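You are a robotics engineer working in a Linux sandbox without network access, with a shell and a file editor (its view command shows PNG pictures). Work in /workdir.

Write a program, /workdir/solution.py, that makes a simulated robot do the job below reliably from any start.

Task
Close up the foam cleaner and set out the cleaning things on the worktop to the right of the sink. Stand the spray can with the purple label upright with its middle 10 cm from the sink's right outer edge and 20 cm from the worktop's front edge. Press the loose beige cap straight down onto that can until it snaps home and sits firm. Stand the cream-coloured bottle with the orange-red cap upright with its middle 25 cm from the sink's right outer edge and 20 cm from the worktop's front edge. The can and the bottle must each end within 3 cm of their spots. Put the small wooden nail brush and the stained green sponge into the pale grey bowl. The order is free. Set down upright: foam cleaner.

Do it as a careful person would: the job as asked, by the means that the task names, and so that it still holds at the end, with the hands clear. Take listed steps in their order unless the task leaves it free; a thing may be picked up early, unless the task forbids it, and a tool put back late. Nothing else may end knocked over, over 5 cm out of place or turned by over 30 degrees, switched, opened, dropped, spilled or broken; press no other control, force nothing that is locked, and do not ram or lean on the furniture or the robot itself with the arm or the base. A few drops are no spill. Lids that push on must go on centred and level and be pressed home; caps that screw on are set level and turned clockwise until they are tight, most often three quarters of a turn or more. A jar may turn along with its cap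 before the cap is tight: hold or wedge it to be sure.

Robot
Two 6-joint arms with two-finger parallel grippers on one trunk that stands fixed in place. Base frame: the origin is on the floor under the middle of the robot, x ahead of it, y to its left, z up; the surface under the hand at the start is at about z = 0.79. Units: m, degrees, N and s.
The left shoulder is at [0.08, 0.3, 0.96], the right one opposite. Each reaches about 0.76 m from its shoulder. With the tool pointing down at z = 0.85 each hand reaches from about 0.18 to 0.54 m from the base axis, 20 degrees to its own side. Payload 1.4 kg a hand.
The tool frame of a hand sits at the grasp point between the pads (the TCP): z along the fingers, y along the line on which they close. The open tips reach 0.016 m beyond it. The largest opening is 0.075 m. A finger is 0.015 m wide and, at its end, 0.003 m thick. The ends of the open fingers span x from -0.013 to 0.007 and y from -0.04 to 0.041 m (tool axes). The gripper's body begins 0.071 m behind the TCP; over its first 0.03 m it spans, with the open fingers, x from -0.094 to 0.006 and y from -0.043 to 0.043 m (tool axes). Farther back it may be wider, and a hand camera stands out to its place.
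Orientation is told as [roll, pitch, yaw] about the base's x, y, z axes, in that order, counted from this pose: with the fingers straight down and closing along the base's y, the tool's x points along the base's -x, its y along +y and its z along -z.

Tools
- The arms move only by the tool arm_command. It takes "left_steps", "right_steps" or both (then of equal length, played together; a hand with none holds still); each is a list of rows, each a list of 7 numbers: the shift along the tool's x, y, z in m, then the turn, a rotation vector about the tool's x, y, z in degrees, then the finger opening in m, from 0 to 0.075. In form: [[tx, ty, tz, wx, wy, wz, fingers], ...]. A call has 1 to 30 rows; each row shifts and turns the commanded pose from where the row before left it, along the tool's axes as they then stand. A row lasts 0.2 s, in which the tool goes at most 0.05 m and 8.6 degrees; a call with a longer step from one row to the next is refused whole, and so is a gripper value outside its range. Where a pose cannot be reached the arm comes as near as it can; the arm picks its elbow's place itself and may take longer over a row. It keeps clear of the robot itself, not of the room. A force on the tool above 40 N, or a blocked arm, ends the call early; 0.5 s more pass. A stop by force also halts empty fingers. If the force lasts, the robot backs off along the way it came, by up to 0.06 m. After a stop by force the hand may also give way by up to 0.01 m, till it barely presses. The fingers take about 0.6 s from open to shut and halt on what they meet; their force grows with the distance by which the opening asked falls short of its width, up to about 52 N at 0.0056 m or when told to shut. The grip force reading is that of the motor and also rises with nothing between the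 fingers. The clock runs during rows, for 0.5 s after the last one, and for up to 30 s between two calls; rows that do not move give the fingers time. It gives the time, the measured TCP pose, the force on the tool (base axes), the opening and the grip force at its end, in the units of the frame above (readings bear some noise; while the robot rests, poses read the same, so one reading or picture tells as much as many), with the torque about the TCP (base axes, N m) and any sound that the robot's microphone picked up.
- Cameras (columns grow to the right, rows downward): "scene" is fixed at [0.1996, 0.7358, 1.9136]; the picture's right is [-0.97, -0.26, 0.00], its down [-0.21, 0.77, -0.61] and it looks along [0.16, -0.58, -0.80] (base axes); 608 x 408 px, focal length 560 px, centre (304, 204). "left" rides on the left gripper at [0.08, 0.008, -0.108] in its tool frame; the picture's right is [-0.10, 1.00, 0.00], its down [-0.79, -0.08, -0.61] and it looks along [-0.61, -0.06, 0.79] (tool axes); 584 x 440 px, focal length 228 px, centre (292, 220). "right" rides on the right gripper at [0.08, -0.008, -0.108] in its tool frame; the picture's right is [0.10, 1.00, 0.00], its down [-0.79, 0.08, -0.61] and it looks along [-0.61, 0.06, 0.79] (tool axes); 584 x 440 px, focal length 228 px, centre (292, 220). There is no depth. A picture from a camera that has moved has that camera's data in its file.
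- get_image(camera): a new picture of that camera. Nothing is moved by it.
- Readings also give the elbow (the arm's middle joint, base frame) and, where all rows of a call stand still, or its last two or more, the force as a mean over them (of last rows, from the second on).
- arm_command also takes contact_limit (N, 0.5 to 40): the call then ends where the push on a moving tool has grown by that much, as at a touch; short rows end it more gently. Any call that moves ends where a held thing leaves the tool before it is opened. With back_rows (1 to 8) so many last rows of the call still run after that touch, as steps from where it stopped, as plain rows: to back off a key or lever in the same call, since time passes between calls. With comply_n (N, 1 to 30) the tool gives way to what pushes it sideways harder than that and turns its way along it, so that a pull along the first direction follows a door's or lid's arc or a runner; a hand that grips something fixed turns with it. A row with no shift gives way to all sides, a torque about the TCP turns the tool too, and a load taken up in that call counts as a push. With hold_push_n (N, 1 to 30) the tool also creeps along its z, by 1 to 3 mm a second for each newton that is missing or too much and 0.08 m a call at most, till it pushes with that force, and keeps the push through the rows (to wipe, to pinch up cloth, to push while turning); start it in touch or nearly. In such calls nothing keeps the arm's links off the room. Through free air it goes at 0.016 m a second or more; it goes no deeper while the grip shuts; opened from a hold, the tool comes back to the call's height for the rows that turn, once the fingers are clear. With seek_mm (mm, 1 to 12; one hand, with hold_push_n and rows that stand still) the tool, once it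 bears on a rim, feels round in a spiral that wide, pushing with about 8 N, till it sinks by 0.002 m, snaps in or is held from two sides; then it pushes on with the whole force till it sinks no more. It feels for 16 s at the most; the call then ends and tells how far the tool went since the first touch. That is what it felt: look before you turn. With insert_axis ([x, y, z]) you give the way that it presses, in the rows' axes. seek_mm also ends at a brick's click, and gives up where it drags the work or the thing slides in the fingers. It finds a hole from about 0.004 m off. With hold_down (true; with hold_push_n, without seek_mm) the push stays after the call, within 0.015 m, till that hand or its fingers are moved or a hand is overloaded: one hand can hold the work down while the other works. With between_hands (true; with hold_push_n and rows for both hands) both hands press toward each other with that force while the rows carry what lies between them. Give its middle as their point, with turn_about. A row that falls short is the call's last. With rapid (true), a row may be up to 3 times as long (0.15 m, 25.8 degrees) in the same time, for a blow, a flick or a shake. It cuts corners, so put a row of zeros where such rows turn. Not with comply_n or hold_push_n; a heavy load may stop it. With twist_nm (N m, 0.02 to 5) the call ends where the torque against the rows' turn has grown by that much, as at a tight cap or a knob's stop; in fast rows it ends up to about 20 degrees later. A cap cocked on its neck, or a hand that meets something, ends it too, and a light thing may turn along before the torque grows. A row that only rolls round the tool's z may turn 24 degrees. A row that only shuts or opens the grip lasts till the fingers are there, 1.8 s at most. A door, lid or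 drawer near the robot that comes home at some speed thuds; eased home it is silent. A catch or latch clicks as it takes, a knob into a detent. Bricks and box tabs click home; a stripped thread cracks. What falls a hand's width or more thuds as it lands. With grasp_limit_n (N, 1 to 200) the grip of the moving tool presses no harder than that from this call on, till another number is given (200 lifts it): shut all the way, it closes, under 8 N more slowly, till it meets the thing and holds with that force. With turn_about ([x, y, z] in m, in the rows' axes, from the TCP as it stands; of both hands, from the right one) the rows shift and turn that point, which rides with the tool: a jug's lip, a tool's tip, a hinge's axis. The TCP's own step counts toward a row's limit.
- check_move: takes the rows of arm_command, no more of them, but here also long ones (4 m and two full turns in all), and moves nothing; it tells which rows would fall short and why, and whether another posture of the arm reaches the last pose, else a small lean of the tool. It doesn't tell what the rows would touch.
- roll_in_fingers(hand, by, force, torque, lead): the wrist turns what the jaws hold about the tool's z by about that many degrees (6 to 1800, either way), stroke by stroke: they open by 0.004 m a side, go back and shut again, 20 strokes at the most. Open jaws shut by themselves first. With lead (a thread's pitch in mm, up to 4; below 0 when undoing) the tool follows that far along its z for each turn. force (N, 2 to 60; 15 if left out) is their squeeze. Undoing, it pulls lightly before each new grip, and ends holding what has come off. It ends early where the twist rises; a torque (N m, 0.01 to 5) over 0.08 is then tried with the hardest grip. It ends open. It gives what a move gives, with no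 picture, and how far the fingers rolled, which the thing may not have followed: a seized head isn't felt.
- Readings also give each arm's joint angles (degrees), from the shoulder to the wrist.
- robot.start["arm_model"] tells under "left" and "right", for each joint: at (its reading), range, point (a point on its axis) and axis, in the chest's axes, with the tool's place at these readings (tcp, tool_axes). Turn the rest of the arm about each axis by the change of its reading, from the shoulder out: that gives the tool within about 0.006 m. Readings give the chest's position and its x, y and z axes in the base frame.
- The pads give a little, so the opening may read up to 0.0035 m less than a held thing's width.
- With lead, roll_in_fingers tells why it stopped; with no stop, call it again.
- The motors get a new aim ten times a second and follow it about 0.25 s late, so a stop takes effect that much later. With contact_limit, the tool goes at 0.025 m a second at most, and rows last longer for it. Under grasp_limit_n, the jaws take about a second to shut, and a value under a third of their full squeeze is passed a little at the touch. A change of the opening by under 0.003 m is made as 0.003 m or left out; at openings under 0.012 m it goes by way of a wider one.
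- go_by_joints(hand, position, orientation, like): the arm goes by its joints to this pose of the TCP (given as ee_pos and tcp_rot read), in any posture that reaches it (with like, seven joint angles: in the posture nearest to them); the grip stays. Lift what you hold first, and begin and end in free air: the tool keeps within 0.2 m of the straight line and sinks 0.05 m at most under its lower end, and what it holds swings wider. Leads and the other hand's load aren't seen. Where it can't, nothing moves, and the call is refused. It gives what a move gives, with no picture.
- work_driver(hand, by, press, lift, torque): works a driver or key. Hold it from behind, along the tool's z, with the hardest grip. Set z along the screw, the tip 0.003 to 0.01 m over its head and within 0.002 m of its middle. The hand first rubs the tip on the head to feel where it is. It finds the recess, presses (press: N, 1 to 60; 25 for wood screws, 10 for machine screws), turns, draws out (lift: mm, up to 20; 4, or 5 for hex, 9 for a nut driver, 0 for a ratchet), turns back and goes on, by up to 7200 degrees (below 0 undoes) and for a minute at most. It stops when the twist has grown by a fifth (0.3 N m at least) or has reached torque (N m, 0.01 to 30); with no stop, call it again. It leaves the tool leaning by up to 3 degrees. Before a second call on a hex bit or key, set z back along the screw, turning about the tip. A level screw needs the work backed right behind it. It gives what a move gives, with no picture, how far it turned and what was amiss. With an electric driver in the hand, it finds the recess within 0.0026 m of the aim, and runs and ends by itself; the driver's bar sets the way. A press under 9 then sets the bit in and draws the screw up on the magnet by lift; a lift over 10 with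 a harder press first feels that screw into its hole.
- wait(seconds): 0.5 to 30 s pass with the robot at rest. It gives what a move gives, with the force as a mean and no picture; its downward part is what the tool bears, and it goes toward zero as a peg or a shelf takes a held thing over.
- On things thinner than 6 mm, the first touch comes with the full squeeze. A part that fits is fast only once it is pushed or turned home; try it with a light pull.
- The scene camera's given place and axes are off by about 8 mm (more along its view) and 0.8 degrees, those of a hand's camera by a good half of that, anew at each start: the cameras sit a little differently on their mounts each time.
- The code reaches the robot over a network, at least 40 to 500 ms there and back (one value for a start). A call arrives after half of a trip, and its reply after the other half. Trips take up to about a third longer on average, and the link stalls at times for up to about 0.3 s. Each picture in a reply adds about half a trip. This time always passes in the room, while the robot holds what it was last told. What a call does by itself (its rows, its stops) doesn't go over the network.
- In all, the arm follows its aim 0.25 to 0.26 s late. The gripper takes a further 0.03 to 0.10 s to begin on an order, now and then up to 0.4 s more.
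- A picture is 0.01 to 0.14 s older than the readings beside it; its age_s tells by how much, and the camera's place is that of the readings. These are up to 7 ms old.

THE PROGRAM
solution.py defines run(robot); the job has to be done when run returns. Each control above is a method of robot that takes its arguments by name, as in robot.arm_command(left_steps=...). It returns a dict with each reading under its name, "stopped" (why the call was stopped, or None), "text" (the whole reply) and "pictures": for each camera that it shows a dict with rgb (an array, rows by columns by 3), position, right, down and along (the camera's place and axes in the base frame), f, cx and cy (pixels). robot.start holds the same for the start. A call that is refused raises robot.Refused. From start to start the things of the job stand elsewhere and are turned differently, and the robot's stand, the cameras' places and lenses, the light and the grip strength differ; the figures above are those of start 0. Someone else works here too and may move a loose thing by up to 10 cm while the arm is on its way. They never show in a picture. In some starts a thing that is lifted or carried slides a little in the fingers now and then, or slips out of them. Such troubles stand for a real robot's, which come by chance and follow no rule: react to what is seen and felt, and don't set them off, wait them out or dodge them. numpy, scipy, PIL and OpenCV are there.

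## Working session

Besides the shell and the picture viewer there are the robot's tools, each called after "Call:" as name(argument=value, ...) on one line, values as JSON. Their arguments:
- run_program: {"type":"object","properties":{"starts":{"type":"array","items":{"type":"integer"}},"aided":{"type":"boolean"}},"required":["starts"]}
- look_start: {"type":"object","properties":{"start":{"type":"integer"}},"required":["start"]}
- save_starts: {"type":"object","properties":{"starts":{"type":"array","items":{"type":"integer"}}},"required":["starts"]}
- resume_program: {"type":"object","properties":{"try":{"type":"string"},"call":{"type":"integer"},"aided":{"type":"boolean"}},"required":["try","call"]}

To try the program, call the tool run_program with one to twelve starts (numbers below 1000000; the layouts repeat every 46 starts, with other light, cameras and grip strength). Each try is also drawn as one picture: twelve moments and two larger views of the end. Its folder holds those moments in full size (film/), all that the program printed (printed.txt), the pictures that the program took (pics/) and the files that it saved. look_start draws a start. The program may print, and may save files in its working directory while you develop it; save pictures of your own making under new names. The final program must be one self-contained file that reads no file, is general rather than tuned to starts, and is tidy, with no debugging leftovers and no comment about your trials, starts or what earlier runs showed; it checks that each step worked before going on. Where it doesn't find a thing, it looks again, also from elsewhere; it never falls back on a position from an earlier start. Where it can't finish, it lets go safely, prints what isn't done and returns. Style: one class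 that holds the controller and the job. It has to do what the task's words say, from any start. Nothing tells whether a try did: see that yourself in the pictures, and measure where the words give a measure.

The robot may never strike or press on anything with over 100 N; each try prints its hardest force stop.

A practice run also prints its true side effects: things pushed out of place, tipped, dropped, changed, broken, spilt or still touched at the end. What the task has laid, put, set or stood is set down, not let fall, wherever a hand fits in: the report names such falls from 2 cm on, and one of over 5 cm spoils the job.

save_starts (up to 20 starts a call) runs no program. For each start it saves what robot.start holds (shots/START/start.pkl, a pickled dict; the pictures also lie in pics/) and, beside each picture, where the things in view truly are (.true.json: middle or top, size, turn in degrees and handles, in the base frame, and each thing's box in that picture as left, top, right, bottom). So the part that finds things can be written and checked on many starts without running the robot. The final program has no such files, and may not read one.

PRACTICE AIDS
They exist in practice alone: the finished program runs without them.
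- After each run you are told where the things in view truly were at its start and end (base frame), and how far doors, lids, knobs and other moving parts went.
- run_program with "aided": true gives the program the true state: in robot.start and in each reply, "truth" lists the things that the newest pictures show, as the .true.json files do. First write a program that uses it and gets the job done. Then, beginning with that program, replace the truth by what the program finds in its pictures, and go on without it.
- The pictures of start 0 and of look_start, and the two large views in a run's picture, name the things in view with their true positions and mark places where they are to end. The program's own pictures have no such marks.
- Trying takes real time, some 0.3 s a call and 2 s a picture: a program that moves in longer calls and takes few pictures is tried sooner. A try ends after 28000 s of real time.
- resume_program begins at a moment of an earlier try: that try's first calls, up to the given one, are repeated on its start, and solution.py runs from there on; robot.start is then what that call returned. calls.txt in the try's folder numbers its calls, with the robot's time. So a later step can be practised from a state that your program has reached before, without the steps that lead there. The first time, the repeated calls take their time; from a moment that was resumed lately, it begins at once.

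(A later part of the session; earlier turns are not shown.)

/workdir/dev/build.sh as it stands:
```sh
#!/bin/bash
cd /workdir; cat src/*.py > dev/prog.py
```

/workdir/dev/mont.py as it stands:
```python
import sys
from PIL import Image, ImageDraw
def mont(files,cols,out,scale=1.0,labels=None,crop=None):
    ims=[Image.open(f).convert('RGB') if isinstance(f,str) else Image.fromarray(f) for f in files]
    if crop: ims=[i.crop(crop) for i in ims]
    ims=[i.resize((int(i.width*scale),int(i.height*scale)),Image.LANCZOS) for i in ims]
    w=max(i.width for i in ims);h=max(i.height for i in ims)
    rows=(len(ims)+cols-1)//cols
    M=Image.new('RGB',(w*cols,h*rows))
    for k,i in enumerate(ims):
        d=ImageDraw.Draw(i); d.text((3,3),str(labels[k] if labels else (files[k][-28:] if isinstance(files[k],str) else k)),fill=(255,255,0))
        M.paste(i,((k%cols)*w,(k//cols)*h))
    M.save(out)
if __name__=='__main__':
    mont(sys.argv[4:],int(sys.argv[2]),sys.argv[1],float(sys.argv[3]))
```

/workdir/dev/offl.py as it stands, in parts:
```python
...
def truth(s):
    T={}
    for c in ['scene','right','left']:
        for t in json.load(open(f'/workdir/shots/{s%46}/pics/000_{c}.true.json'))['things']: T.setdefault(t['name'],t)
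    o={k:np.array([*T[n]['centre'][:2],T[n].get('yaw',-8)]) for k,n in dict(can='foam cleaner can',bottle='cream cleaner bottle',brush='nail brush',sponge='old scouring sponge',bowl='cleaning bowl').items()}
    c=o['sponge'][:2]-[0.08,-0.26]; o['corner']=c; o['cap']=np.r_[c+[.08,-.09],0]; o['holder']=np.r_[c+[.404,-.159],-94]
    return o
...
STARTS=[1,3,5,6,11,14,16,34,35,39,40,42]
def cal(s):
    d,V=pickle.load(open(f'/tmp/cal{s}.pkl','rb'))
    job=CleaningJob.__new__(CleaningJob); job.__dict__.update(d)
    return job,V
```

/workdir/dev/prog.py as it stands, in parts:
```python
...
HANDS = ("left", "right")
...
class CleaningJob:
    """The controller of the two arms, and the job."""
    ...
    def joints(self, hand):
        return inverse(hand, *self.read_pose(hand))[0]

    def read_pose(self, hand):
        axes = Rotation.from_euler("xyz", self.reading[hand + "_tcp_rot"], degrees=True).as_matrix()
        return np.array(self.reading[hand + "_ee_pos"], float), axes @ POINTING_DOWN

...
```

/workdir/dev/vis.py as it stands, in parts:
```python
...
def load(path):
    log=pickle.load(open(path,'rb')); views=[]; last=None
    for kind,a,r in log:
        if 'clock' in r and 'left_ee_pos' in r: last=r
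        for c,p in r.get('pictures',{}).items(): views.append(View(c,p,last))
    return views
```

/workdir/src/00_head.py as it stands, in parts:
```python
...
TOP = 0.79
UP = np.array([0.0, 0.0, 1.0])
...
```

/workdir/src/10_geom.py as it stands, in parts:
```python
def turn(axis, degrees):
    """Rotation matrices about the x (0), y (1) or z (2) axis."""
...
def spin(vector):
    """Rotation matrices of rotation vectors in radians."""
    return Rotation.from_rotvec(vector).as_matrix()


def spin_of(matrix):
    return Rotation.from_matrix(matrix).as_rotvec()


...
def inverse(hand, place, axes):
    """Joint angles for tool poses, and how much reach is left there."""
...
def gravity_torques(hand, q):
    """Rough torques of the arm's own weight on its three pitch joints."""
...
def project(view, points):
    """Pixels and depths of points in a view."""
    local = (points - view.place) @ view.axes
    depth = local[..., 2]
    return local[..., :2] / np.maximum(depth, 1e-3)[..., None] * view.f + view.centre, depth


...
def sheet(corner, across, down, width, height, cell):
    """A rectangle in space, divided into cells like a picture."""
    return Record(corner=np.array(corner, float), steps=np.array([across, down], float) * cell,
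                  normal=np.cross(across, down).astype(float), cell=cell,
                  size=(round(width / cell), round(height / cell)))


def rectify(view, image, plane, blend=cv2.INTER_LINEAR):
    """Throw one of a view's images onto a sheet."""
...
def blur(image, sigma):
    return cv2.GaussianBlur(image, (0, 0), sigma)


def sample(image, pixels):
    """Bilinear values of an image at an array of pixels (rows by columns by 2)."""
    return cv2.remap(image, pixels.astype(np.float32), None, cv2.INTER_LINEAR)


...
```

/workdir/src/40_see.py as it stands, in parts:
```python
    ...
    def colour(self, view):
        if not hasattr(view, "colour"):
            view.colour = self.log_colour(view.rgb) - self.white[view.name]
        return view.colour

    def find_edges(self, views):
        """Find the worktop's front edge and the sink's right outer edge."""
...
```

View /tmp/m.png

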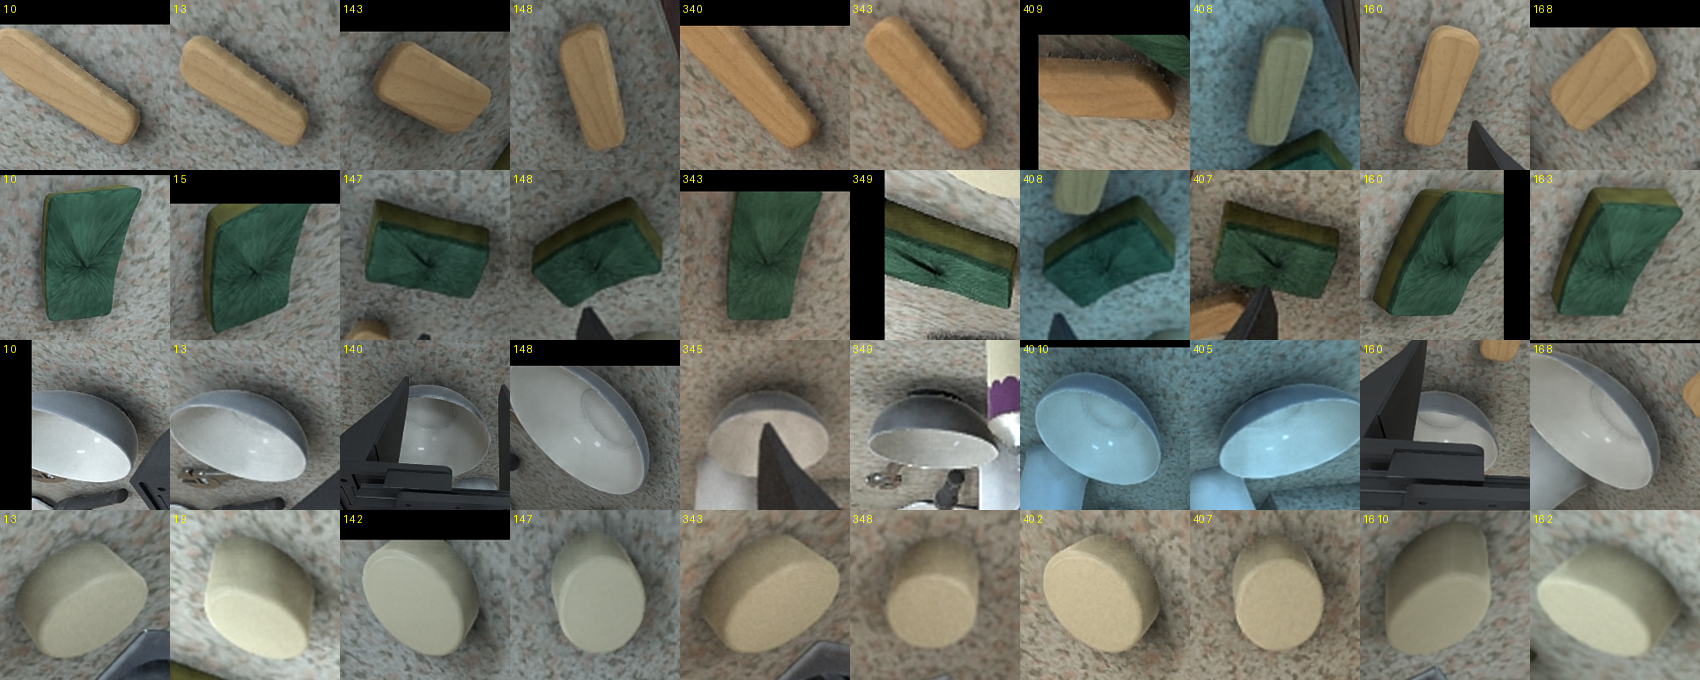

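```bash
cd /workdir/dev && cat > /tmp/v5.py <<'EOF'
import sys; sys.path.insert(0,'/workdir/dev')
from offl import *
from collections import defaultdict
D=defaultdict(list)
for s in STARTS:
    job,V=cal(s); job.find_edges(V); T=truth(s); off=job.corner-T['corner']
    pickle.dump((job.__dict__,V),open(f'/tmp/cal{s}.pkl','wb'))
    for v in V:
        col=blur(job.colour(v),1.0)
        def get(key,P,r=0):
            P=np.array(P,float); P[:2]+=off
            if r:
                d=v.place-P; d[2]=0; P=P+d/np.linalg.norm(d)*r
            px,d=project(v,P); x,y=np.round(px).astype(int)
            if d>0.05 and 2<x<col.shape[1]-2 and 2<y<col.shape[0]-2 and v.clear[y,x]: D[key].append([*col[y,x],s])
        get('brush',[*T['brush'][:2],.824]); get('sponge',[*(T['sponge'][:2]+[.02,0]),.825]); get('captop',[*T['cap'][:2],.836]); get('capside',[*T['cap'][:2],.815],.03)
        get('spside',[*T['sponge'][:2],.803],.035)
        get('bowl_in',[*T['bowl'][:2],.856]); get('bowl_out',[*T['bowl'][:2],.835],.065)
        if s!=3: get('band',[*T['can'][:2],.896],.031); get('canbody',[*T['can'][:2],.81],.031); get('cone',[*T['can'][:2],.927],.022);get('button',[*T['can'][:2],.955],.0)
        get('red',[*T['bottle'][:2],1.021],.015); get('botbody',[*T['bottle'][:2],.975],.02); get('holder',[*(T['holder'][:2]-[.037,.02]),.87]); get('hole',[*T['holder'][:2],.94])
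        for k in range(3): get('top',[*(T['corner']+[.15+.03*k,-.18]),.79])
        get('wall',[*(T['corner']+[.575,-.07]),1.15])
for k,a in D.items():
    a=np.array(a); print('%-9s n%3d'%(k,len(a)),' | '.join(' '.join('%5.2f'%x for x in np.percentile(a[:,c],[10,30,50,70,90])) for c in range(3)))
EOF
python3 /tmp/v5.py
```

```text
brush     n 64  0.16  0.17  0.18  0.18  0.19 | -0.26 -0.25 -0.24 -0.24 -0.22 | -0.10 -0.02  0.03  0.06  0.13
sponge    n 73 -0.45 -0.43 -0.43 -0.42 -0.41 | -0.14 -0.13 -0.12 -0.12 -0.11 | -0.76 -0.71 -0.65 -0.62 -0.57
capside   n 75 -0.01 -0.00  0.00  0.01  0.03 | -0.11 -0.10 -0.09 -0.08 -0.07 | -0.41 -0.24 -0.15 -0.07  0.03
spside    n 74 -0.46 -0.43 -0.02  0.00  0.02 | -0.53 -0.50 -0.26 -0.14 -0.11 | -1.23 -1.12 -1.00 -0.73 -0.55
bowl_in   n 75 -0.03 -0.03 -0.02 -0.02 -0.01 |  0.03  0.04  0.04  0.05  0.05 |  0.04  0.16  0.24  0.30  0.38
bowl_out  n 83 -0.08 -0.07 -0.06 -0.05 -0.02 |  0.06  0.09  0.10  0.11  0.13 | -0.84 -0.73 -0.58 -0.39 -0.29
band      n 89  0.26  0.35  0.38  0.39  0.42 |  0.28  0.47  0.50  0.53  0.55 | -0.76 -0.68 -0.60 -0.53 -0.44
cone      n 94 -0.05 -0.04 -0.03 -0.02  0.01 |  0.02  0.04  0.05  0.07  0.08 |  0.04  0.31  0.47  0.57  0.68
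top       n303 -0.02 -0.01 -0.00  0.00  0.01 | -0.01 -0.00  0.00  0.01  0.01 | -0.05 -0.00  0.05  0.10  0.15
canbody   n 98  0.01  0.03  0.05  0.08  0.13 | -0.07 -0.05 -0.02  0.02  0.11 | -0.62 -0.40 -0.26 -0.15 -0.02
red       n 73  0.45  0.50  0.53  0.55  0.57 | -0.16 -0.12 -0.10 -0.08 -0.06 | -0.65 -0.48 -0.42 -0.37 -0.30
holder    n107 -0.05 -0.02 -0.01 -0.00  0.02 | -0.06 -0.04 -0.03 -0.00  0.05 | -0.60 -0.50 -0.43 -0.38 -0.23
hole      n 98 -0.08 -0.06 -0.04 -0.01  0.14 | -0.07 -0.01  0.00  0.02  0.06 | -1.47 -1.01 -0.73 -0.47 -0.25
captop    n 69  0.00  0.01  0.01  0.01  0.02 | -0.08 -0.08 -0.07 -0.07 -0.06 |  0.17  0.22  0.25  0.31  0.35
botbody   n 75 -0.05 -0.04 -0.04 -0.03 -0.02 | -0.07 -0.06 -0.05 -0.04 -0.02 |  0.16  0.22  0.26  0.31  0.36
wall      n 61  0.04  0.05  0.06  0.06  0.07 | -0.08 -0.06 -0.05 -0.04 -0.03 |  0.04  0.09  0.13  0.17  0.23
button    n 79 -0.07 -0.06 -0.05 -0.04 -0.02 |  0.06  0.07  0.08  0.10  0.12 |  0.15  0.27  0.32  0.38  0.44
```

```bash
cd /workdir && cat > src/16_kinds.py <<'EOF'


def loop(height, length, width=None, corner=None, count=32):
    """Points round a level rectangle with rounded corners; a circle if only a length is given."""
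    width = length if width is None else width
    corner = width / 2 if corner is None else corner
    angle = (np.arange(count) + 0.5) * 2 * np.pi / count
    way = np.column_stack([np.cos(angle), np.sin(angle)])
    flat = np.sign(way) * [length / 2 - corner, width / 2 - corner] + corner * way
    return np.column_stack([flat, np.full(count, height)])


def hull(*loops):
    return np.vstack(loops)


# Colours as redness, blueness and brightness against the worktop, and their spread.
PURPLE = (0.38, 0.5, -0.6), (0.11, 0.16, 0.6)
ORANGE_RED = (0.53, -0.1, -0.42), (0.09, 0.08, 0.4)
BEIGE = (0.005, -0.078, 0.2), (0.022, 0.022, 0.25)
WOOD = (0.178, -0.24, 0.0), (0.035, 0.045, 0.4)
GREEN = (-0.43, -0.12, -0.65), (0.1, 0.09, 0.5)
PALE_GREY = (-0.023, 0.042, 0.24), (0.02, 0.022, 0.22)
STEEL = (-0.01, -0.03, -0.55), (0.035, 0.04, 0.3)

# Each kind of thing, about the middle of its foot: a coloured patch (height, radius) to find
# it by, and the convex pieces whose outlines show.
KINDS = {
    "can": Record(
        colour=PURPLE, patch=(0.104, 0.02), round=True,
        outlines=[hull(loop(0.001, 0.062), loop(0.123, 0.062)),
                  hull(loop(0.123, 0.062), loop(0.15, 0.03)),
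                  hull(loop(0.152, 0.016), loop(0.17, 0.016))]),
    "cap": Record(
        colour=BEIGE, patch=(0.045, 0.022), round=True,
        outlines=[hull(loop(0, 0.061), loop(0.045, 0.059)), loop(0.045, 0.058)]),
    "bottle": Record(
        colour=ORANGE_RED, patch=(0.231, 0.01), round=False,
        outlines=[hull(loop(0.219, 0.03), loop(0.243, 0.03)),
                  hull(loop(0, 0.08, 0.045, 0.018), loop(0.175, 0.08, 0.045, 0.018),
                       loop(0.215, 0.03))]),
    "brush": Record(
        colour=WOOD, patch=(0.03, 0.018), round=False,
        outlines=[hull(loop(0.018, 0.095, 0.036, 0.012), loop(0.033, 0.093, 0.034, 0.012))]),
    "sponge": Record(
        colour=GREEN, patch=(0.033, 0.028), round=False,
        outlines=[hull(loop(0.002, 0.095, 0.06, 0.005), loop(0.034, 0.095, 0.06, 0.005))]),
    "bowl": Record(
        colour=PALE_GREY, patch=(0.066, 0.06), round=True,
        outlines=[loop(0.067, 0.149),
                  hull(loop(0.067, 0.149), loop(0.04, 0.134), loop(0.02, 0.102), loop(0.008, 0.066))]),
    "holder": Record(
        colour=STEEL, patch=(0.12, 0.03), round=False,
        outlines=[hull(loop(0, 0.094, 0.075, 0.002), loop(0.15, 0.094, 0.075, 0.002)),
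                  loop(0.15, 0.094, 0.075, 0.002)]),
}
EOF
cat > src/45_things.py <<'EOF'

    def likeness(self, view, colour):
        """How well each pixel of a view matches a colour, from 0 to 1."""
        mean, spread = np.array(colour, np.float32)
        return np.exp(-0.25 * (((blur(self.colour(view), 0.8) - mean) / spread) ** 2).sum(axis=-1))

    def sightings(self, name, views, low, high, level=TOP, count=3):
        """The likeliest poses of a thing between two corners, going by its colour alone."""
        kind = KINDS[name]
        height, radius = kind.patch
        plane = sheet([*low, level + height], [1, 0, 0], [0, 1, 0], *np.subtract(high, low), 0.003)
        seen = [rectify(view, view.clear.astype(np.float32), plane) for view in views]
        votes = sum(rectify(view, self.likeness(view, kind.colour), plane) * weight
                    for view, weight in zip(views, seen)) / (sum(seen) + 0.5)
        smooth = blur(votes, 0.6 * radius / plane.cell)
        cells = np.moveaxis(np.mgrid[:votes.shape[0], :votes.shape[1]][::-1], 0, -1)
        found = []
        for _ in range(count):
            _, peak, _, cell = cv2.minMaxLoc(smooth)
            apart = np.linalg.norm(cells - cell, axis=-1) * plane.cell
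            blob = cells[(apart < 0.06) & (votes >= 0.7 * peak)]
            smooth[apart < radius + 0.015] = 0
            if peak > 0.08 and len(blob) > 2:
                long_way = np.linalg.eigh(np.cov(blob.T))[1][:, 1]
                place = plane.corner + np.array(cell) @ plane.steps - UP * height
                found.append(Record(name=name, place=place, axes=turn(2, heading_of(long_way))))
        return found

    def edge_profiles(self, view, points, moves, origin):
        """Contrast across the outline of a convex piece, and how the moves shift that outline."""
        pixels, depth = project(view, points)
        if depth.min() < 0.03:
            return None
        order = cv2.convexHull(pixels.astype(np.float32), returnPoints=False).ravel()
        order = np.r_[order, order[0]]
        along = np.r_[0, np.cumsum(np.linalg.norm(np.diff(pixels[order], axis=0), axis=1))]
        stations = np.arange(1, along[-1], max(4.0, along[-1] / 70))
        side = np.searchsorted(along, stations) - 1
        share = ((stations - along[side]) / np.diff(along)[side])[:, None]
        spots = points[order[side]] * (1 - share) + points[order[side + 1]] * share
        tangent = unit(pixels[order[side + 1]] - pixels[order[side]])
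        normal, at = tangent[:, ::-1] * [1, -1], project(view, spots)[0]
        shifts = np.column_stack([
            ((project(view, spots + move[:3] + np.cross(move[3:], spots - origin))[0] - at)
             * normal).sum(axis=1) for move in moves])
        reach = int(min(np.abs(shifts).sum(axis=1).max() * FIT_STEPS, 60)) + 6
        line = at[:, None] + np.arange(-reach, reach + 1)[:, None] * normal[:, None]
        profile = sum(sample(self.colour(view), line + k * tangent[:, None])
                      for k in (-1.5, 0, 1.5)) / (3 * COLOUR_NOISE)
        step = np.linalg.norm(cv2.filter2D(profile, -1, STEP_FILTER), axis=-1)
        valid = cv2.erode(sample(view.clear, line), np.ones((1, 5), np.uint8))
        return np.where(valid, step / (step + 2), PLAIN_CONTRAST) - PLAIN_CONTRAST, valid, shifts

    def fit(self, thing, views, moves, outlines=None):
        """Shift a thing by multiples of the given moves till its outlines lie on edges."""
        moves = np.array(moves)
        grid = np.array(list(itertools.product(range(-FIT_STEPS, FIT_STEPS + 1), repeat=len(moves))))
        score, weight = np.zeros(len(grid)), np.zeros(len(grid))
        for view, outline in itertools.product(views, outlines or KINDS[thing.name].outlines):
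            profiles = self.edge_profiles(view, thing.place + outline @ thing.axes.T, moves, thing.place)
            if profiles is not None:
                contrast, valid, shifts = profiles
                where = np.stack(np.broadcast_arrays(shifts @ grid.T + contrast.shape[1] // 2,
                                                     np.arange(len(shifts))[:, None]), axis=-1)
                score += sample(contrast, where).sum(axis=0)
                weight += sample(valid, where).sum(axis=0)
        best = score.argmax()
        move = grid[best] @ moves
        return Record(name=thing.name, place=thing.place + move[:3], axes=spin(move[3:]) @ thing.axes,
                      contrast=score[best] / (weight[best] + 20), support=score[best])

    def fit_standing(self, thing, views, steps=(0.003, 0.0012, 0.0004)):
        """Refine the pose of a thing that stands on a level surface."""
        for step in steps:
            moves = np.diag([1, 1, 0, 0, 0, 20.0])[[0, 1, 5]] * step
            thing = self.fit(thing, views, moves[:2] if KINDS[thing.name].round else moves)
        thing.tint = self.tint(thing, views)
        return thing

    def tint(self, thing, views):
        """How well a thing's coloured patch shows its colour in the views."""
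        kind = KINDS[thing.name]
        height, radius = kind.patch
        points = thing.place + hull(loop(height, radius), loop(height, 1.6 * radius)) @ thing.axes.T
        total, weight = 0.0, 4.0
        for view in views:
            pixels, depth = project(view, points[None])
            seen = sample(view.clear, pixels) * (depth > 0.03)
            total += (sample(self.likeness(view, kind.colour), pixels) * seen).sum()
            weight += seen.sum()
        return total / weight
EOF
cat >> src/10_geom.py <<'EOF'


def unit(vectors):
    return vectors / np.maximum(np.linalg.norm(vectors, axis=-1, keepdims=True), 1e-9)


def heading_of(vector):
    return np.degrees(np.arctan2(vector[..., 1], vector[..., 0]))
EOF
cat >> src/00_head.py <<'EOF'

# Fitting outlines.
FIT_STEPS = 7
COLOUR_NOISE = np.array([0.02, 0.02, 0.07], np.float32)
STEP_FILTER = np.array([[-0.15, -0.35, -0.5, 0, 0.5, 0.35, 0.15]], np.float32)
PLAIN_CONTRAST = 0.3
EOF
bash dev/build.sh; cd dev; cat > /tmp/v6.py <<'EOF'
import sys; sys.path.insert(0,'/workdir/dev')
from offl import *
names=sys.argv[1:] or list(KINDS)
for name in names:
  print(name)
  for s in STARTS:
    job,V=cal(s); T=truth(s); off=job.corner-T['corner']; t=time.time()
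    c=job.corner
    F=[job.fit_standing(f,V) for f in job.sightings(name,V,[c[0],-0.75],[c[0]+.56,c[1]+.06])]
    o=''
    for f in F:
        e=(f.place[:2]-off-T[name][:2])*1000; dy=(heading_of(f.axes[:,0])-T[name][2]+90)%180-90
        o+=' | %4.0f %4.0f %3s c%.2f s%3.0f t%.2f'%(*e,'' if KINDS[name].round else '%.0f'%dy,f.contrast,f.support,f.tint)
    print('%2d'%s,o)
EOF
time python3 /tmp/v6.py
```

```text
can
 1  |    8   -3     c0.44 s329 t0.79 |    9   -5     c0.41 s308 t0.79 |    9   -5     c0.41 s308 t0.79
 3  |    3   -3     c0.27 s185 t0.04
 5  |    5   -1     c0.36 s283 t0.27 |    5   -1     c0.36 s283 t0.27 |   19  -28     c0.24 s187 t0.12
 6  |    5   -2     c0.40 s307 t0.72 |    6   -3     c0.39 s299 t0.71 |    5   -2     c0.40 s307 t0.72
11  |    5    0     c0.40 s372 t0.54 |    5   -1     c0.40 s372 t0.54 |    6   -1     c0.40 s369 t0.53
14  |   -0    0     c0.44 s311 t0.42 |   -0   -0     c0.43 s310 t0.42 |   -9    1     c0.31 s216 t0.37
16  |    7   -5     c0.40 s333 t0.41 |    8   -5     c0.40 s333 t0.40 |    7   -5     c0.40 s332 t0.40
34  |    1   -1     c0.42 s332 t0.68 |    1   -1     c0.42 s332 t0.68 |    1    4     c0.31 s254 t0.68
35  |    3   -2     c0.40 s328 t0.54 |    2   -2     c0.41 s329 t0.53 |   -4   -7     c0.32 s260 t0.52
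39  |    6    0     c0.40 s389 t0.45 |    6    0     c0.40 s388 t0.45 |    2   -1     c0.36 s350 t0.42
40  |    2   -1     c0.45 s321 t0.62 |    2   -0     c0.45 s323 t0.62 |   -9  -15     c0.29 s208 t0.84
42  |    4   -6     c0.40 s365 t0.71 |    4   -6     c0.39 s363 t0.71 |    4   -6     c0.39 s364 t0.71
cap
 1  |    6   -3     c0.35 s153 t0.91 |  304   43     c0.22 s 97 t0.72 |  332   20     c0.21 s 84 t0.49
 3  |    6   -2     c0.33 s148 t0.83 |    5   -2     c0.33 s147 t0.83 |  -13   50     c0.15 s 69 t0.14
 5  |    5   -1     c0.35 s175 t0.77 |  -25   50     c0.10 s 60 t0.12 |    5   -0     c0.34 s173 t0.77
 6  |    3   -1     c0.34 s148 t0.88 |  284   61     c0.22 s105 t0.66 |  307   80     c0.21 s 86 t0.48
11  |    4   -1     c0.33 s165 t0.91 |  223  -30     c0.22 s134 t0.51 |  242  -53     c0.19 s102 t0.47
14  |    1    0     c0.37 s192 t0.87 |  221   25     c0.17 s 77 t0.32 |  234    1     c0.29 s132 t0.36
16  |    5   -6     c0.34 s174 t0.87 |  199   52     c0.26 s128 t0.49 |  -12   49     c0.09 s 37 t0.16
34  |    1   -1     c0.36 s154 t0.87 |  220  -60     c0.25 s119 t0.63 |  248 -114     c0.17 s 81 t0.24
35  |   -0   -2     c0.37 s168 t0.80 |  305   42     c0.28 s131 t0.35 |  323   72     c0.27 s128 t0.37
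39  |    4   -0     c0.32 s170 t0.87 |    4   -1     c0.32 s172 t0.87 |  220   42     c0.29 s133 t0.38
40  |    1    1     c0.35 s179 t0.85 |  299   55     c0.24 s106 t0.57 |  312   53     c0.24 s109 t0.42
42  |    4   -6     c0.34 s152 t0.87 |  207  -47     c0.16 s 87 t0.63 |  231  -70     c0.11 s 56 t0.37
bottle
 1  |   28    6  69 c0.33 s157 t0.42 |   26    5  64 c0.33 s158 t0.47 |   14   -3  22 c0.33 s162 t0.76
 3  |    1   -5  84 c0.36 s180 t0.86 |    1   -5  85 c0.36 s180 t0.86 |    8   -4  24 c0.38 s190 t0.80
 5  |    1   -0 -30 c0.33 s233 t0.85 |    1    1 -45 c0.31 s218 t0.85 |   -8    4 -54 c0.31 s218 t0.68
 6  |    1   -5  60 c0.33 s173 t0.80 |   18    4  63 c0.34 s173 t0.58 |   14   -3  30 c0.31 s161 t0.76
11  |    2   -3  89 c0.36 s179 t0.85 |    7   -2  28 c0.38 s186 t0.82 |   79  -49  33 c0.26 s122 t0.47
14  |   -5    1 -27 c0.33 s240 t0.79 |    1    1 -60 c0.31 s221 t0.74 |   -4    1 -27 c0.33 s241 t0.78
16  |    1    0 -58 c0.31 s161 t0.79 |    2    1 -60 c0.31 s162 t0.79 |   75   42 -86 c0.31 s177 t0.37
34  |   -3   -4  78 c0.37 s211 t0.83 |   -2    1  18 c0.39 s222 t0.82 |   27  -31  39 c0.26 s150 t0.34
35  |   -5    1 -51 c0.30 s182 t0.82 |   -5    1 -49 c0.30 s181 t0.83 |   -4    2 -49 c0.30 s181 t0.82
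39  |    1    3 -74 c0.35 s222 t0.81 |    1    3 -74 c0.35 s223 t0.81 |   51  -48  37 c0.21 s141 t0.31
40  |    2    1 -63 c0.31 s212 t0.78 |    2    1 -63 c0.31 s212 t0.78 |   -3   -1 -21 c0.32 s213 t0.81
42  |    2   -4 -76 c0.33 s184 t0.81 |    3   -8  25 c0.37 s204 t0.80 |   88  -68  20 c0.19 s106 t0.34
brush
 1  |    6   -5  -0 c0.50 s127 t0.86 |    6   -5   0 c0.50 s127 t0.86 |   24   23   4 c0.26 s 62 t0.83
 3  |    6   -1   1 c0.50 s126 t0.90 |    5   -1   1 c0.50 s126 t0.90 |  -26  -23  -3 c0.23 s 58 t0.68
 5  |    5    0  -1 c0.50 s164 t0.91 |    5    0  -1 c0.50 s164 t0.91 |   26  -17  -0 c0.27 s 92 t0.91
 6  |    4   -0  -0 c0.48 s115 t0.92 |    4   -0  -1 c0.48 s115 t0.92 |    6  -29  -1 c0.24 s 57 t0.91
11  |    4   -1  -1 c0.40 s 83 t0.73 |    5   -0  -1 c0.40 s 83 t0.73 |   35   -3  -1 c0.16 s 34 t0.64
14  |    2    4   0 c0.51 s136 t0.92 |    2    4  -0 c0.51 s134 t0.92 |   -1  -11  -0 c0.32 s 87 t0.92
16  |    5   -7   1 c0.50 s156 t0.91 |    5   -7   1 c0.50 s156 t0.91 |  -15   -6   3 c0.29 s 89 t0.93
34  |    1    0   1 c0.49 s121 t0.87 |    1    0   0 c0.49 s122 t0.87 |   26   21   4 c0.27 s 65 t0.83
35  |    1   -2  -0 c0.51 s164 t0.91 |    1   -2   0 c0.51 s164 t0.90 |    4   -7  -1 c0.39 s126 t0.91
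39  |    5    0   0 c0.49 s108 t0.88 |    5    0  -0 c0.49 s108 t0.88 |  -16   -7  -1 c0.34 s 66 t0.86
40  |   -0    2  -1 c0.50 s109 t0.92 |    0    2  -0 c0.50 s109 t0.92 |  -14  -15  -2 c0.33 s 67 t0.92
42  |    3   -5   0 c0.48 s 93 t0.87 |    4   -5   0 c0.48 s 93 t0.87 |  -22    4   3 c0.29 s 53 t0.85
sponge
 1  |    5   -5  16 c0.54 s190 t0.93 |  -36   -9  10 c0.35 s 99 t0.66 |   56  -11 -60 c0.16 s 61 t0.37
 3  |    5   -3  16 c0.53 s193 t0.82 |  -37   -8  13 c0.37 s100 t0.54 |    4    2   8 c0.35 s129 t0.81
 5  |    5   -2  17 c0.55 s201 t0.90 |    5   -2  17 c0.55 s201 t0.90 |    5    2  14 c0.50 s180 t0.91
 6  |    3   -2  16 c0.54 s188 t0.92 |  -42   -6  10 c0.35 s 92 t0.61 |   36   27 -51 c0.17 s 66 t0.40
11  |    4   -2  17 c0.54 s202 t0.93 |  -35   -6  12 c0.37 s116 t0.65 |   75   -0 -59 c0.12 s 45 t0.02
14  |    1    1  17 c0.56 s167 t0.91 |  -34   -4  12 c0.36 s 91 t0.70 |   21    5  27 c0.31 s105 t0.92
16  |    4   -8  17 c0.54 s201 t0.95 |  -36  -12  11 c0.35 s116 t0.57 |   18    8 -70 c0.26 s 93 t0.87
34  |    2   -2  18 c0.54 s166 t0.91 |  -42   -5   9 c0.36 s 80 t0.60 |   38  -16  85 c0.18 s 66 t0.49
35  |    1   -3  17 c0.55 s162 t0.90 |  -35   -7  13 c0.38 s100 t0.75 |    1   -0  17 c0.50 s144 t0.90
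39  |    4   -1  17 c0.55 s199 t0.92 |  -43   -6  12 c0.34 s 95 t0.48 |   26   24 -31 c0.18 s 70 t0.64
40  |    0    1  17 c0.54 s154 t0.82 |    0   -0  17 c0.54 s153 t0.82 |    0    4  12 c0.47 s131 t0.82
42  |    3   -7  16 c0.54 s188 t0.95 |  -39  -12  11 c0.32 s 87 t0.63 |   56  -14 -69 c0.14 s 52 t0.32
bowl
 1  |   10   -8     c0.38 s174 t0.78 |  -21    1     c0.06 s 31 t0.65 |   -0  -54     c0.06 s 26 t0.64
 3  |    5   -3     c0.37 s159 t0.68 |  -10    8     c0.17 s 77 t0.63 | -306  -70     c0.07 s 26 t0.36
 5  |    4    1     c0.39 s257 t0.76 |  309 -222     c0.23 s120 t0.42 |   -0  -42     c0.06 s 38 t0.64
 6  |    4   -2     c0.37 s171 t0.63 |   37  -49     c0.12 s 48 t0.47 |  -33  -51     c0.10 s 50 t0.34
11  |    4   -1     c0.37 s223 t0.78 |   67  -92     c0.03 s 13 t0.24 |  -11   12     c0.10 s 62 t0.71
14  |    0    4     c0.39 s269 t0.78 |  284 -278     c0.13 s 60 t0.44 |  -28  -10     c0.06 s 40 t0.64
16  |    7   -8     c0.36 s258 t0.81 |    0  -50     c0.07 s 41 t0.62 |  -55   34     c0.06 s 49 t0.35
34  |    2   -1     c0.38 s196 t0.74 | -270 -112     c0.09 s 32 t0.46 |   38  -90     c0.09 s 41 t0.28
35  |    3   -1     c0.39 s346 t0.81 |  -25   -4     c0.07 s 64 t0.68 |   -1  -32     c0.11 s 97 t0.73
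39  |    5   -2     c0.37 s165 t0.79 |  -11  -45     c0.09 s 42 t0.59 |  -26  -16     c0.10 s 49 t0.64
40  |   -2    2     c0.40 s375 t0.76 |  241 -421     c0.16 s 52 t0.56 |  191 -417     c0.16 s 50 t0.53
42  |    5   -7     c0.36 s188 t0.73 |    0  -40     c0.05 s 26 t0.59 |  -17   -4     c0.10 s 56 t0.68
holder
 1  |  -73   11  86 c0.18 s174 t0.62 |    5  -60   2 c0.20 s177 t0.50 | -100 -159  29 c0.09 s 62 t0.47
 3  |  -76   14  87 c0.18 s191 t0.59 | -115  -27  33 c0.09 s 87 t0.47 |    7  -39  44 c0.21 s192 t0.41
 5  |  -55 -103 -52 c0.11 s 99 t0.50 | -125  -62 -42 c0.08 s 77 t0.47 | -209 -132  25 c0.11 s100 t0.45
 6  | -181  -50  16 c0.12 s105 t0.48 | -112  -44  14 c0.10 s 92 t0.31 | -120   81 -11 c0.15 s153 t0.48
11  |  -41   54 -30 c0.21 s173 t0.48 | -123  -60 -52 c0.06 s 54 t0.45 |  -91 -190  52 c0.08 s 55 t0.46
14  |  -27  -99 -18 c0.14 s136 t0.58 |  -34 -104  51 c0.14 s137 t0.60 |  -36    2  -1 c0.20 s199 t0.50
16  |  -66   -1  -0 c0.17 s153 t0.65 |   11  -91  13 c0.15 s132 t0.56 |  -82  -62  52 c0.07 s 71 t0.58
34  |  -72    2   1 c0.31 s307 t0.51 |    2  -81 -81 c0.21 s199 t0.50 |  -75   36  39 c0.21 s212 t0.46
35  |  -73    2   2 c0.21 s221 t0.66 |  -53  -44  72 c0.13 s141 t0.70 |  -69    3  21 c0.18 s184 t0.66
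39  | -117    7 -11 c0.11 s103 t0.50 | -150   26 -66 c0.13 s123 t0.53 | -107   37 -72 c0.12 s119 t0.51
40  |  -18  -78 -46 c0.16 s127 t0.60 | -150  -65  48 c0.09 s 85 t0.54 |  -22  -81 -44 c0.15 s127 t0.62
42  |  -71   -2   0 c0.23 s235 t0.55 |    2  -63   6 c0.17 s171 t0.47 |  -48 -144   9 c0.10 s 83 t0.39
real	0m50.677s
user	0m53.602s
sys	0m2.650s
```

```bash
cd /workdir/dev && cat >> offl.py <<'EOF'
def draw(im,view,thing,M=None,col=(255,0,0),outlines=None):
    for o in outlines or KINDS[thing.name].outlines:
        px,d=project(view,thing.place+o@thing.axes.T)
        if d.min()<0.02: continue
        if M is not None: px=(px-M[:,2])/M[0,0]
        cv2.polylines(im,[cv2.convexHull((px*16).astype(np.int32))],True,col,1,cv2.LINE_AA,4)
def crop(view,P,size,n=300,things=()):
    px,d=project(view,P); r=size*view.f/d
    M=np.array([[2*r/n,0,px[0]-r],[0,2*r/n,px[1]-r]])
    im=cv2.warpAffine(view.rgb,M,(n,n),flags=cv2.INTER_CUBIC|cv2.WARP_INVERSE_MAP)
    for t in things: draw(im,view,t,M)
    return im if view.name=='scene' else np.ascontiguousarray(im[::-1,::-1])
def true_things(s,job,V):
    T=truth(s); mk=lambda n,off:Record(name=n,place=np.r_[T[n][:2]+off,TOP],axes=turn(2,T[n][2]))
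    off=job.corner-T['corner']+[.004,-.002]
    off=np.mean([job.fit_standing(mk(n,off),V).place[:2]-T[n][:2] for n in ('can','cap','bowl')],axis=0)
    return {n:mk(n,off) for n in KINDS},off
EOF
sed -i "s/T\[n\].get('yaw',-8)/T[n].get('yaw',9)/" offl.py
cat > /tmp/v7.py <<'EOF'
import sys; sys.path.insert(0,'/workdir/dev')
from offl import *
ims=[];lab=[]
for s,ks in [(14,[11,12,10,6]),(34,[11,12,9,6])]:
    job,V=cal(s); TT,off=true_things(s,job,V)
    for k in ks:
        ims.append(crop(V[k],TT['bottle'].place+[-.03,-.04,.13],.17,440,[TT['bottle'],TT['holder'],TT['can']])); lab.append(f'{s} {k}')
mont(ims,4,'/tmp/m.png',1,labels=lab)
EOF
python3 /tmp/v7.py
```

```text
(no output)
```

View /tmp/m.png

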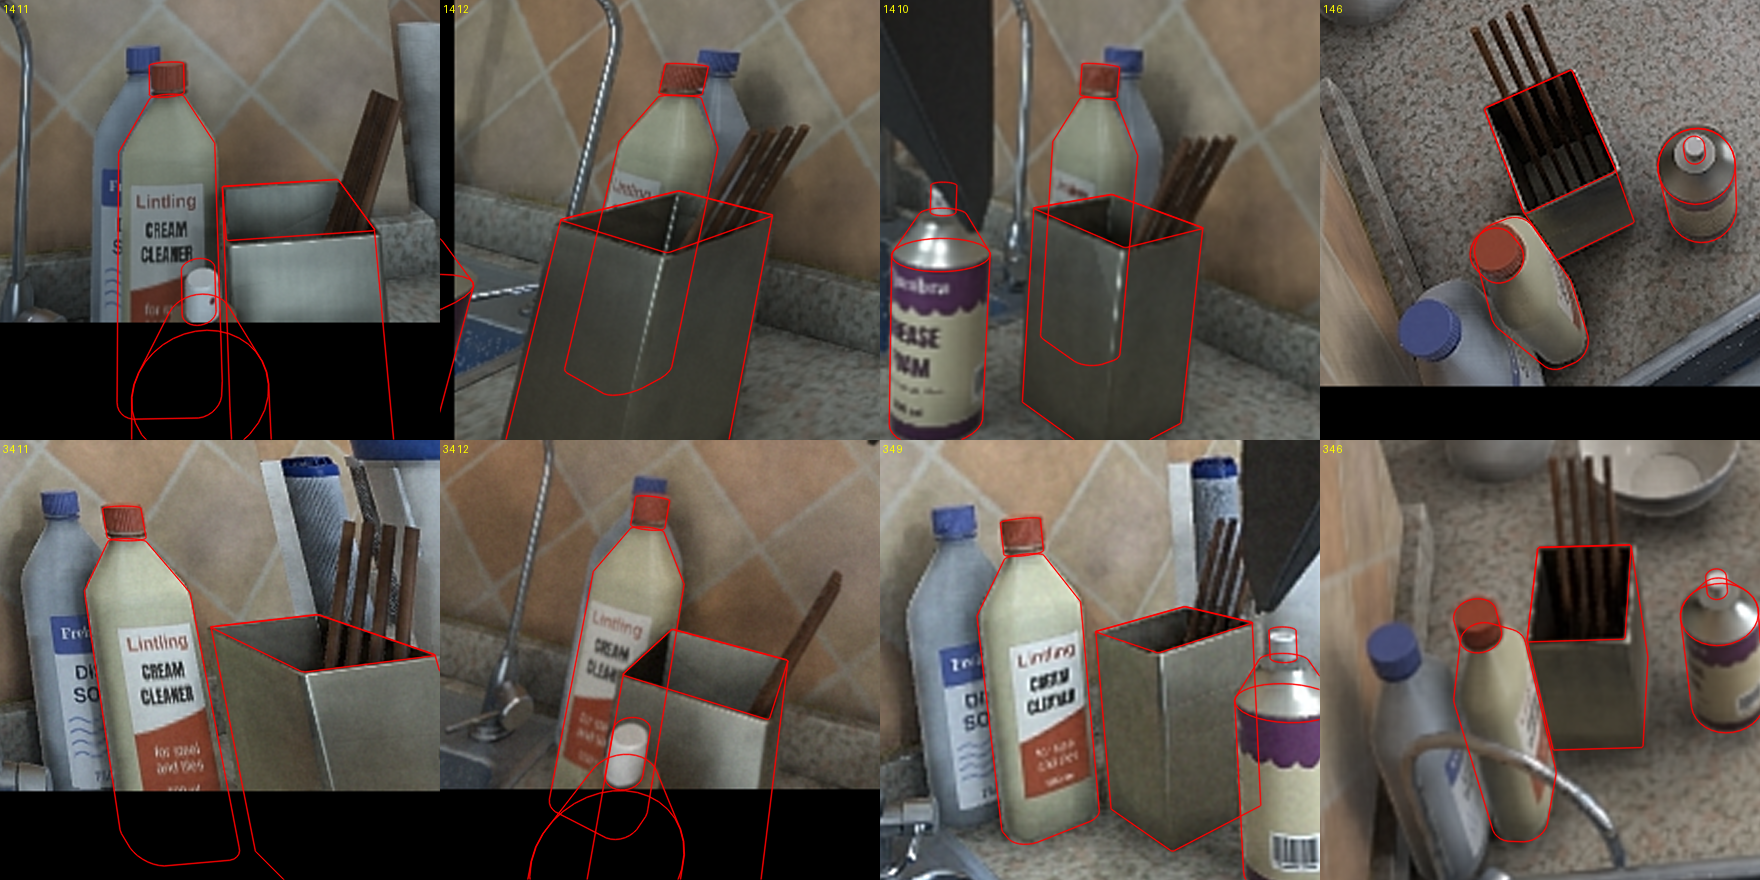

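```bash
cd /workdir/dev && cat > /tmp/v8.py <<'EOF'
import sys; sys.path.insert(0,'/workdir/dev')
from offl import *
from scipy.optimize import minimize
D=[]
for s in STARTS:
    job,V=cal(s); TT,off=true_things(s,job,V); D.append((job,V,TT))
def sup(n,a,b,z,e):
    t=(np.arange(32)+.5)*np.pi/16; c,s=np.cos(t),np.sin(t)
    return np.c_[np.sign(c)*abs(c)**(2/e)*a/2,np.sign(s)*abs(s)**(2/e)*b/2,np.full(32,z)]
M={
'can':(dict(d=62,z0=1,z1=123,d2=30,z2=150,d3=16,z3=170,zb=86),lambda p:[hull(loop(p.z0,p.d),loop(p.z1,p.d)),hull(loop(p.z1,p.d),loop(p.z2,p.d2)),hull(loop(p.z2+.002,p.d3),loop(p.z3,p.d3))]),
'cap':(dict(d=61,d1=59,z1=45,d2=57,z2=46),lambda p:[hull(loop(0,p.d),loop(p.z1,p.d1),loop(p.z2,p.d2)),loop(p.z2,p.d2)]),
'bottle':(dict(d=30,z0=221,z1=243,a=80,b=45,zs=175,dn=30,zn=215,e=2200),lambda p:[hull(loop(p.z0,p.d),loop(p.z1,p.d)),hull(sup(0,p.a,p.b,0,p.e),sup(0,p.a,p.b,p.zs,p.e),loop(p.zn,p.dn))]),
'brush':(dict(a=95,b=36,c=12,z0=18,z1=30,i=3),lambda p:[hull(loop(p.z0,p.a,p.b,p.c),loop(p.z1,p.a,p.b,p.c),loop(.034,p.a-2*p.i,p.b-2*p.i,p.c))]),
'sponge':(dict(a=95,b=60,c=5,z0=2,z1=34),lambda p:[hull(loop(p.z0,p.a,p.b,p.c),loop(p.z1,p.a,p.b,p.c))]),
'bowl':(dict(d=149,z=67,d1=134,d2=102,d3=66),lambda p:[loop(p.z,p.d),hull(loop(p.z,p.d),loop(.04,p.d1),loop(.02,p.d2),loop(.004,p.d3))]),
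'holder':(dict(a=94,b=75,z=150),lambda p:[hull(loop(0,p.a,p.b,.002),loop(p.z,p.a,p.b,.002)),loop(p.z,p.a,p.b,.002)]),
}
for name in sys.argv[1:]:
    p,f=M[name]
    mv=np.diag([1,1,0,0,0,20.])[[0,1]]*0.0003
    def score(p):
        o=f(Record(**{k:v/1000 for k,v in p.items()})); R=[job.fit(TT[name],V,mv,o) for job,V,TT in D[::1]]
        return np.mean([r.contrast for r in R])
    best=score(p); b0=best
    for st in (2,1):
      for k in p:
        for sg in (1,-1):
            while True:
                q=dict(p); q[k]+=sg*st*(100 if k=='e' else 1); sc=score(q)
                if sc>best+1e-4: p,best=q,sc
                else: break
    print(name,'%.3f->%.3f'%(b0,best),p,flush=True)
if 'holder' in sys.argv:
  C=[]
  for job,V,TT in D:
    for v in V:
        h=TT['holder']; P=h.place+np.c_[np.linspace(.055,.08,9).repeat(9),np.tile(np.linspace(-.025,.025,9),9),np.full(81,.205)]@h.axes.T
        px,d=project(v,P[None]); ok=sample(v.clear,px)[0]>0
        c=sample(blur(job.colour(v),.8),px)[0][ok]; C+=list(c[c[:,2]<-.55])
  print(len(C),np.percentile(C,[10,30,50,70,90],axis=0).T)
EOF
export OMP_NUM_THREADS=1; (python3 /tmp/v8.py can cap brush holder & python3 /tmp/v8.py bottle sponge bowl; wait)
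```

```text
bottle 0.375->0.384 {'d': 32, 'z0': 221, 'z1': 245, 'a': 81, 'b': 50, 'zs': 179, 'dn': 29, 'zn': 215, 'e': 2200}
can 0.396->0.416 {'d': 63, 'z0': 4, 'z1': 127, 'd2': 28, 'z2': 150, 'd3': 15, 'z3': 168, 'zb': 86}
sponge 0.542->0.552 {'a': 97, 'b': 61, 'c': 5, 'z0': 1, 'z1': 31}
cap 0.335->0.356 {'d': 61, 'd1': 60, 'z1': 44, 'd2': 60, 'z2': 44}
bowl 0.375->0.387 {'d': 148, 'z': 69, 'd1': 136, 'd2': 107, 'd3': 63}
brush 0.485->0.490 {'a': 95, 'b': 36, 'c': 13, 'z0': 16, 'z1': 31, 'i': 3}
holder 0.422->0.435 {'a': 97, 'b': 77, 'z': 150}
4044 [[ 0.0515  0.1371  0.1895  0.2307  0.2651]
 [-0.1863 -0.137  -0.0985 -0.0442  0.0618]
 [-1.2093 -1.0399 -0.8864 -0.7656 -0.6338]]
```

```bash
cd /workdir/dev && cat > /tmp/v9.py <<'EOF'
import sys; sys.path.insert(0,'/workdir/dev')
from offl import *
np.set_printoptions(precision=2,suppress=True,linewidth=200)
from collections import defaultdict
E=defaultdict(list);Dq={}
for s in STARTS:
    log=pickle.load(open(f'/workdir/runs/005_start{s}/log.pkl','rb'))
    job=CleaningJob(Record(start=log[0][2])); prev={h:job.read_pose(h) for h in HANDS}; k=0
    for kind,a,r in log:
        if kind=='move':
            job.reading=r
            for h in HANDS:
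                qc=inverse(h,*a[h])[0]; qr=job.joints(h)
                p=prev[h][0]+.9*(a[h][0]-prev[h][0]); R=prev[h][1]@spin(.9*spin_of(prev[h][1].T@a[h][1]))
                E[h,k].append(qr-qc); Dq[h,k]=qc-inverse(h,p,R)[0],gravity_torques(h,qc); prev[h]=a[h]
            k+=1
for key in sorted(E):
    e=np.array(E[key]); print(key,'dq',Dq[key][0],'\n      mean',e.mean(0),'sd',e.std(0),'tau',Dq[key][1])
print(np.array(E['right',3]))
print(log[1][2]['text'])
EOF
python3 /tmp/v9.py
```

```text
('left', 0) dq [ 0.03 -2.7   0.02  1.22 -0.04 -0.01] 
      mean [-0.02  0.49 -0.42 -0.31  0.09  0.1 ] sd [0.23 0.26 0.28 0.2  0.17 0.13] tau [4.18 4.78 0.34]
('left', 1) dq [-1.39 -1.05 -0.15  1.02  1.26  3.92] 
      mean [ 0.11  0.27 -0.05 -0.34 -0.47 -0.41] sd [0.14 0.18 0.16 0.15 0.16 0.2 ] tau [2.23 4.74 0.47]
('left', 2) dq [-2.07  1.41 -1.18  0.42 -1.19 -1.89] 
      mean [ 0.   -0.42  0.64 -0.33  0.22  0.16] sd [0.22 0.19 0.23 0.11 0.21 0.23] tau [3.41 4.73 0.41]
('left', 3) dq [ 0.84  0.27  0.34 -2.78  0.35 -1.78] 
      mean [-0.26 -0.35 -0.39  0.55 -0.31  0.31] sd [0.23 0.21 0.19 0.2  0.26 0.18] tau [4.12 5.21 0.85]
('left', 4) dq [ 0.05  0.43  0.09 -2.19 -2.32 -1.28] 
      mean [-0.18 -0.51 -0.2   0.43  0.27  0.3 ] sd [0.13 0.15 0.26 0.26 0.18 0.17] tau [4.42 5.52 1.12]
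('right', 0) dq [ 0.02 -2.7   0.01  1.12 -0.01  0.03] 
      mean [ 0.02  0.56 -0.5  -0.23  0.09 -0.09] sd [0.13 0.31 0.38 0.26 0.21 0.14] tau [4.18 4.78 0.34]
('right', 1) dq [-2.92  0.13 -0.97  0.39 -0.44 -0.82] 
      mean [ 0.17  0.03  0.47 -0.25  0.23  0.17] sd [0.16 0.19 0.28 0.21 0.14 0.22] tau [3.47 4.77 0.45]
('right', 2) dq [ 5.67  2.17 -1.56 -0.24  0.34 -1.37] 
      mean [-0.22 -0.28  0.43  0.19 -0.34  0.42] sd [0.18 0.25 0.27 0.15 0.17 0.19] tau [2.93 4.76 0.45]
('right', 3) dq [-0.56  0.61 -0.02 -2.6  -0.45  1.56] 
      mean [ 0.11 -0.35  0.3   0.51  0.18 -0.31] sd [0.18 0.18 0.23 0.2  0.11 0.18] tau [4.12 5.21 0.85]
('right', 4) dq [-0.48  0.68 -0.12 -2.36  1.88  1.15] 
      mean [ 0.14 -0.37 -0.25  0.71 -0.36 -0.29] sd [0.19 0.22 0.3  0.33 0.26 0.11] tau [4.74 5.54 1.13]
[[-0.04 -0.2   0.34  0.66  0.05 -0.31]
 [ 0.34 -0.66  0.35  0.38  0.37 -0.28]
 [ 0.3  -0.41  0.71  0.27  0.38 -0.12]
 [ 0.11 -0.37  0.17  0.18  0.18 -0.37]
 [ 0.04 -0.34  0.46  0.67  0.11 -0.49]
 [ 0.08 -0.46  0.17  0.87  0.22 -0.44]
 [-0.04 -0.31  0.51  0.39  0.17 -0.38]
 [-0.16 -0.07  0.3   0.36  0.1  -0.71]
 [ 0.18 -0.24  0.08  0.65  0.22 -0.05]
 [-0.13 -0.23  0.05  0.49 -0.02 -0.2 ]
 [ 0.23 -0.2  -0.12  0.7   0.2  -0.31]
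 [ 0.42 -0.68  0.61  0.46  0.18 -0.09]]
clock: 1.6
left_ee_pos: [0.3322, 0.2991, 0.9999]
left_tcp_rot: [-0.2, -15.3, -0.2]
left_wrist_force: [2.8, -0.5, 0.4]
left_wrist_torque: [-0.08, -0.06, -0.05]
left_grip_width: 0.075
left_gripper_force: 0.0
left_joint angles: [0.1, -4.4, 0.0, 103.5, 65.6, 89.7, -0.1]
left_elbow: [0.06, 0.3, 1.2232]
right_ee_pos: [0.332, -0.3013, 1.0018]
right_tcp_rot: [-0.3, -15.2, 0.1]
right_wrist_force: [1.4, -0.2, -1.1]
right_wrist_torque: [-0.04, -0.09, 0.03]
right_grip_width: 0.075
right_gripper_force: 0.0
right_joint angles: [-0.1, -4.4, 0.0, 103.1, 66.0, 90.2, -0.2]
right_elbow: [0.0599, -0.3, 1.223]
left joints allow a turn about the tool's z of: [120.0, -120.0]
right joints allow a turn about the tool's z of: [120.0, -120.0]
chest position: [-0.0002, -0.0001, 0.9598]
chest axes: [[1.0, 0.0, 0.0], [0.0, 1.0, 0.0], [0.0, 0.0, 1.0]]
```

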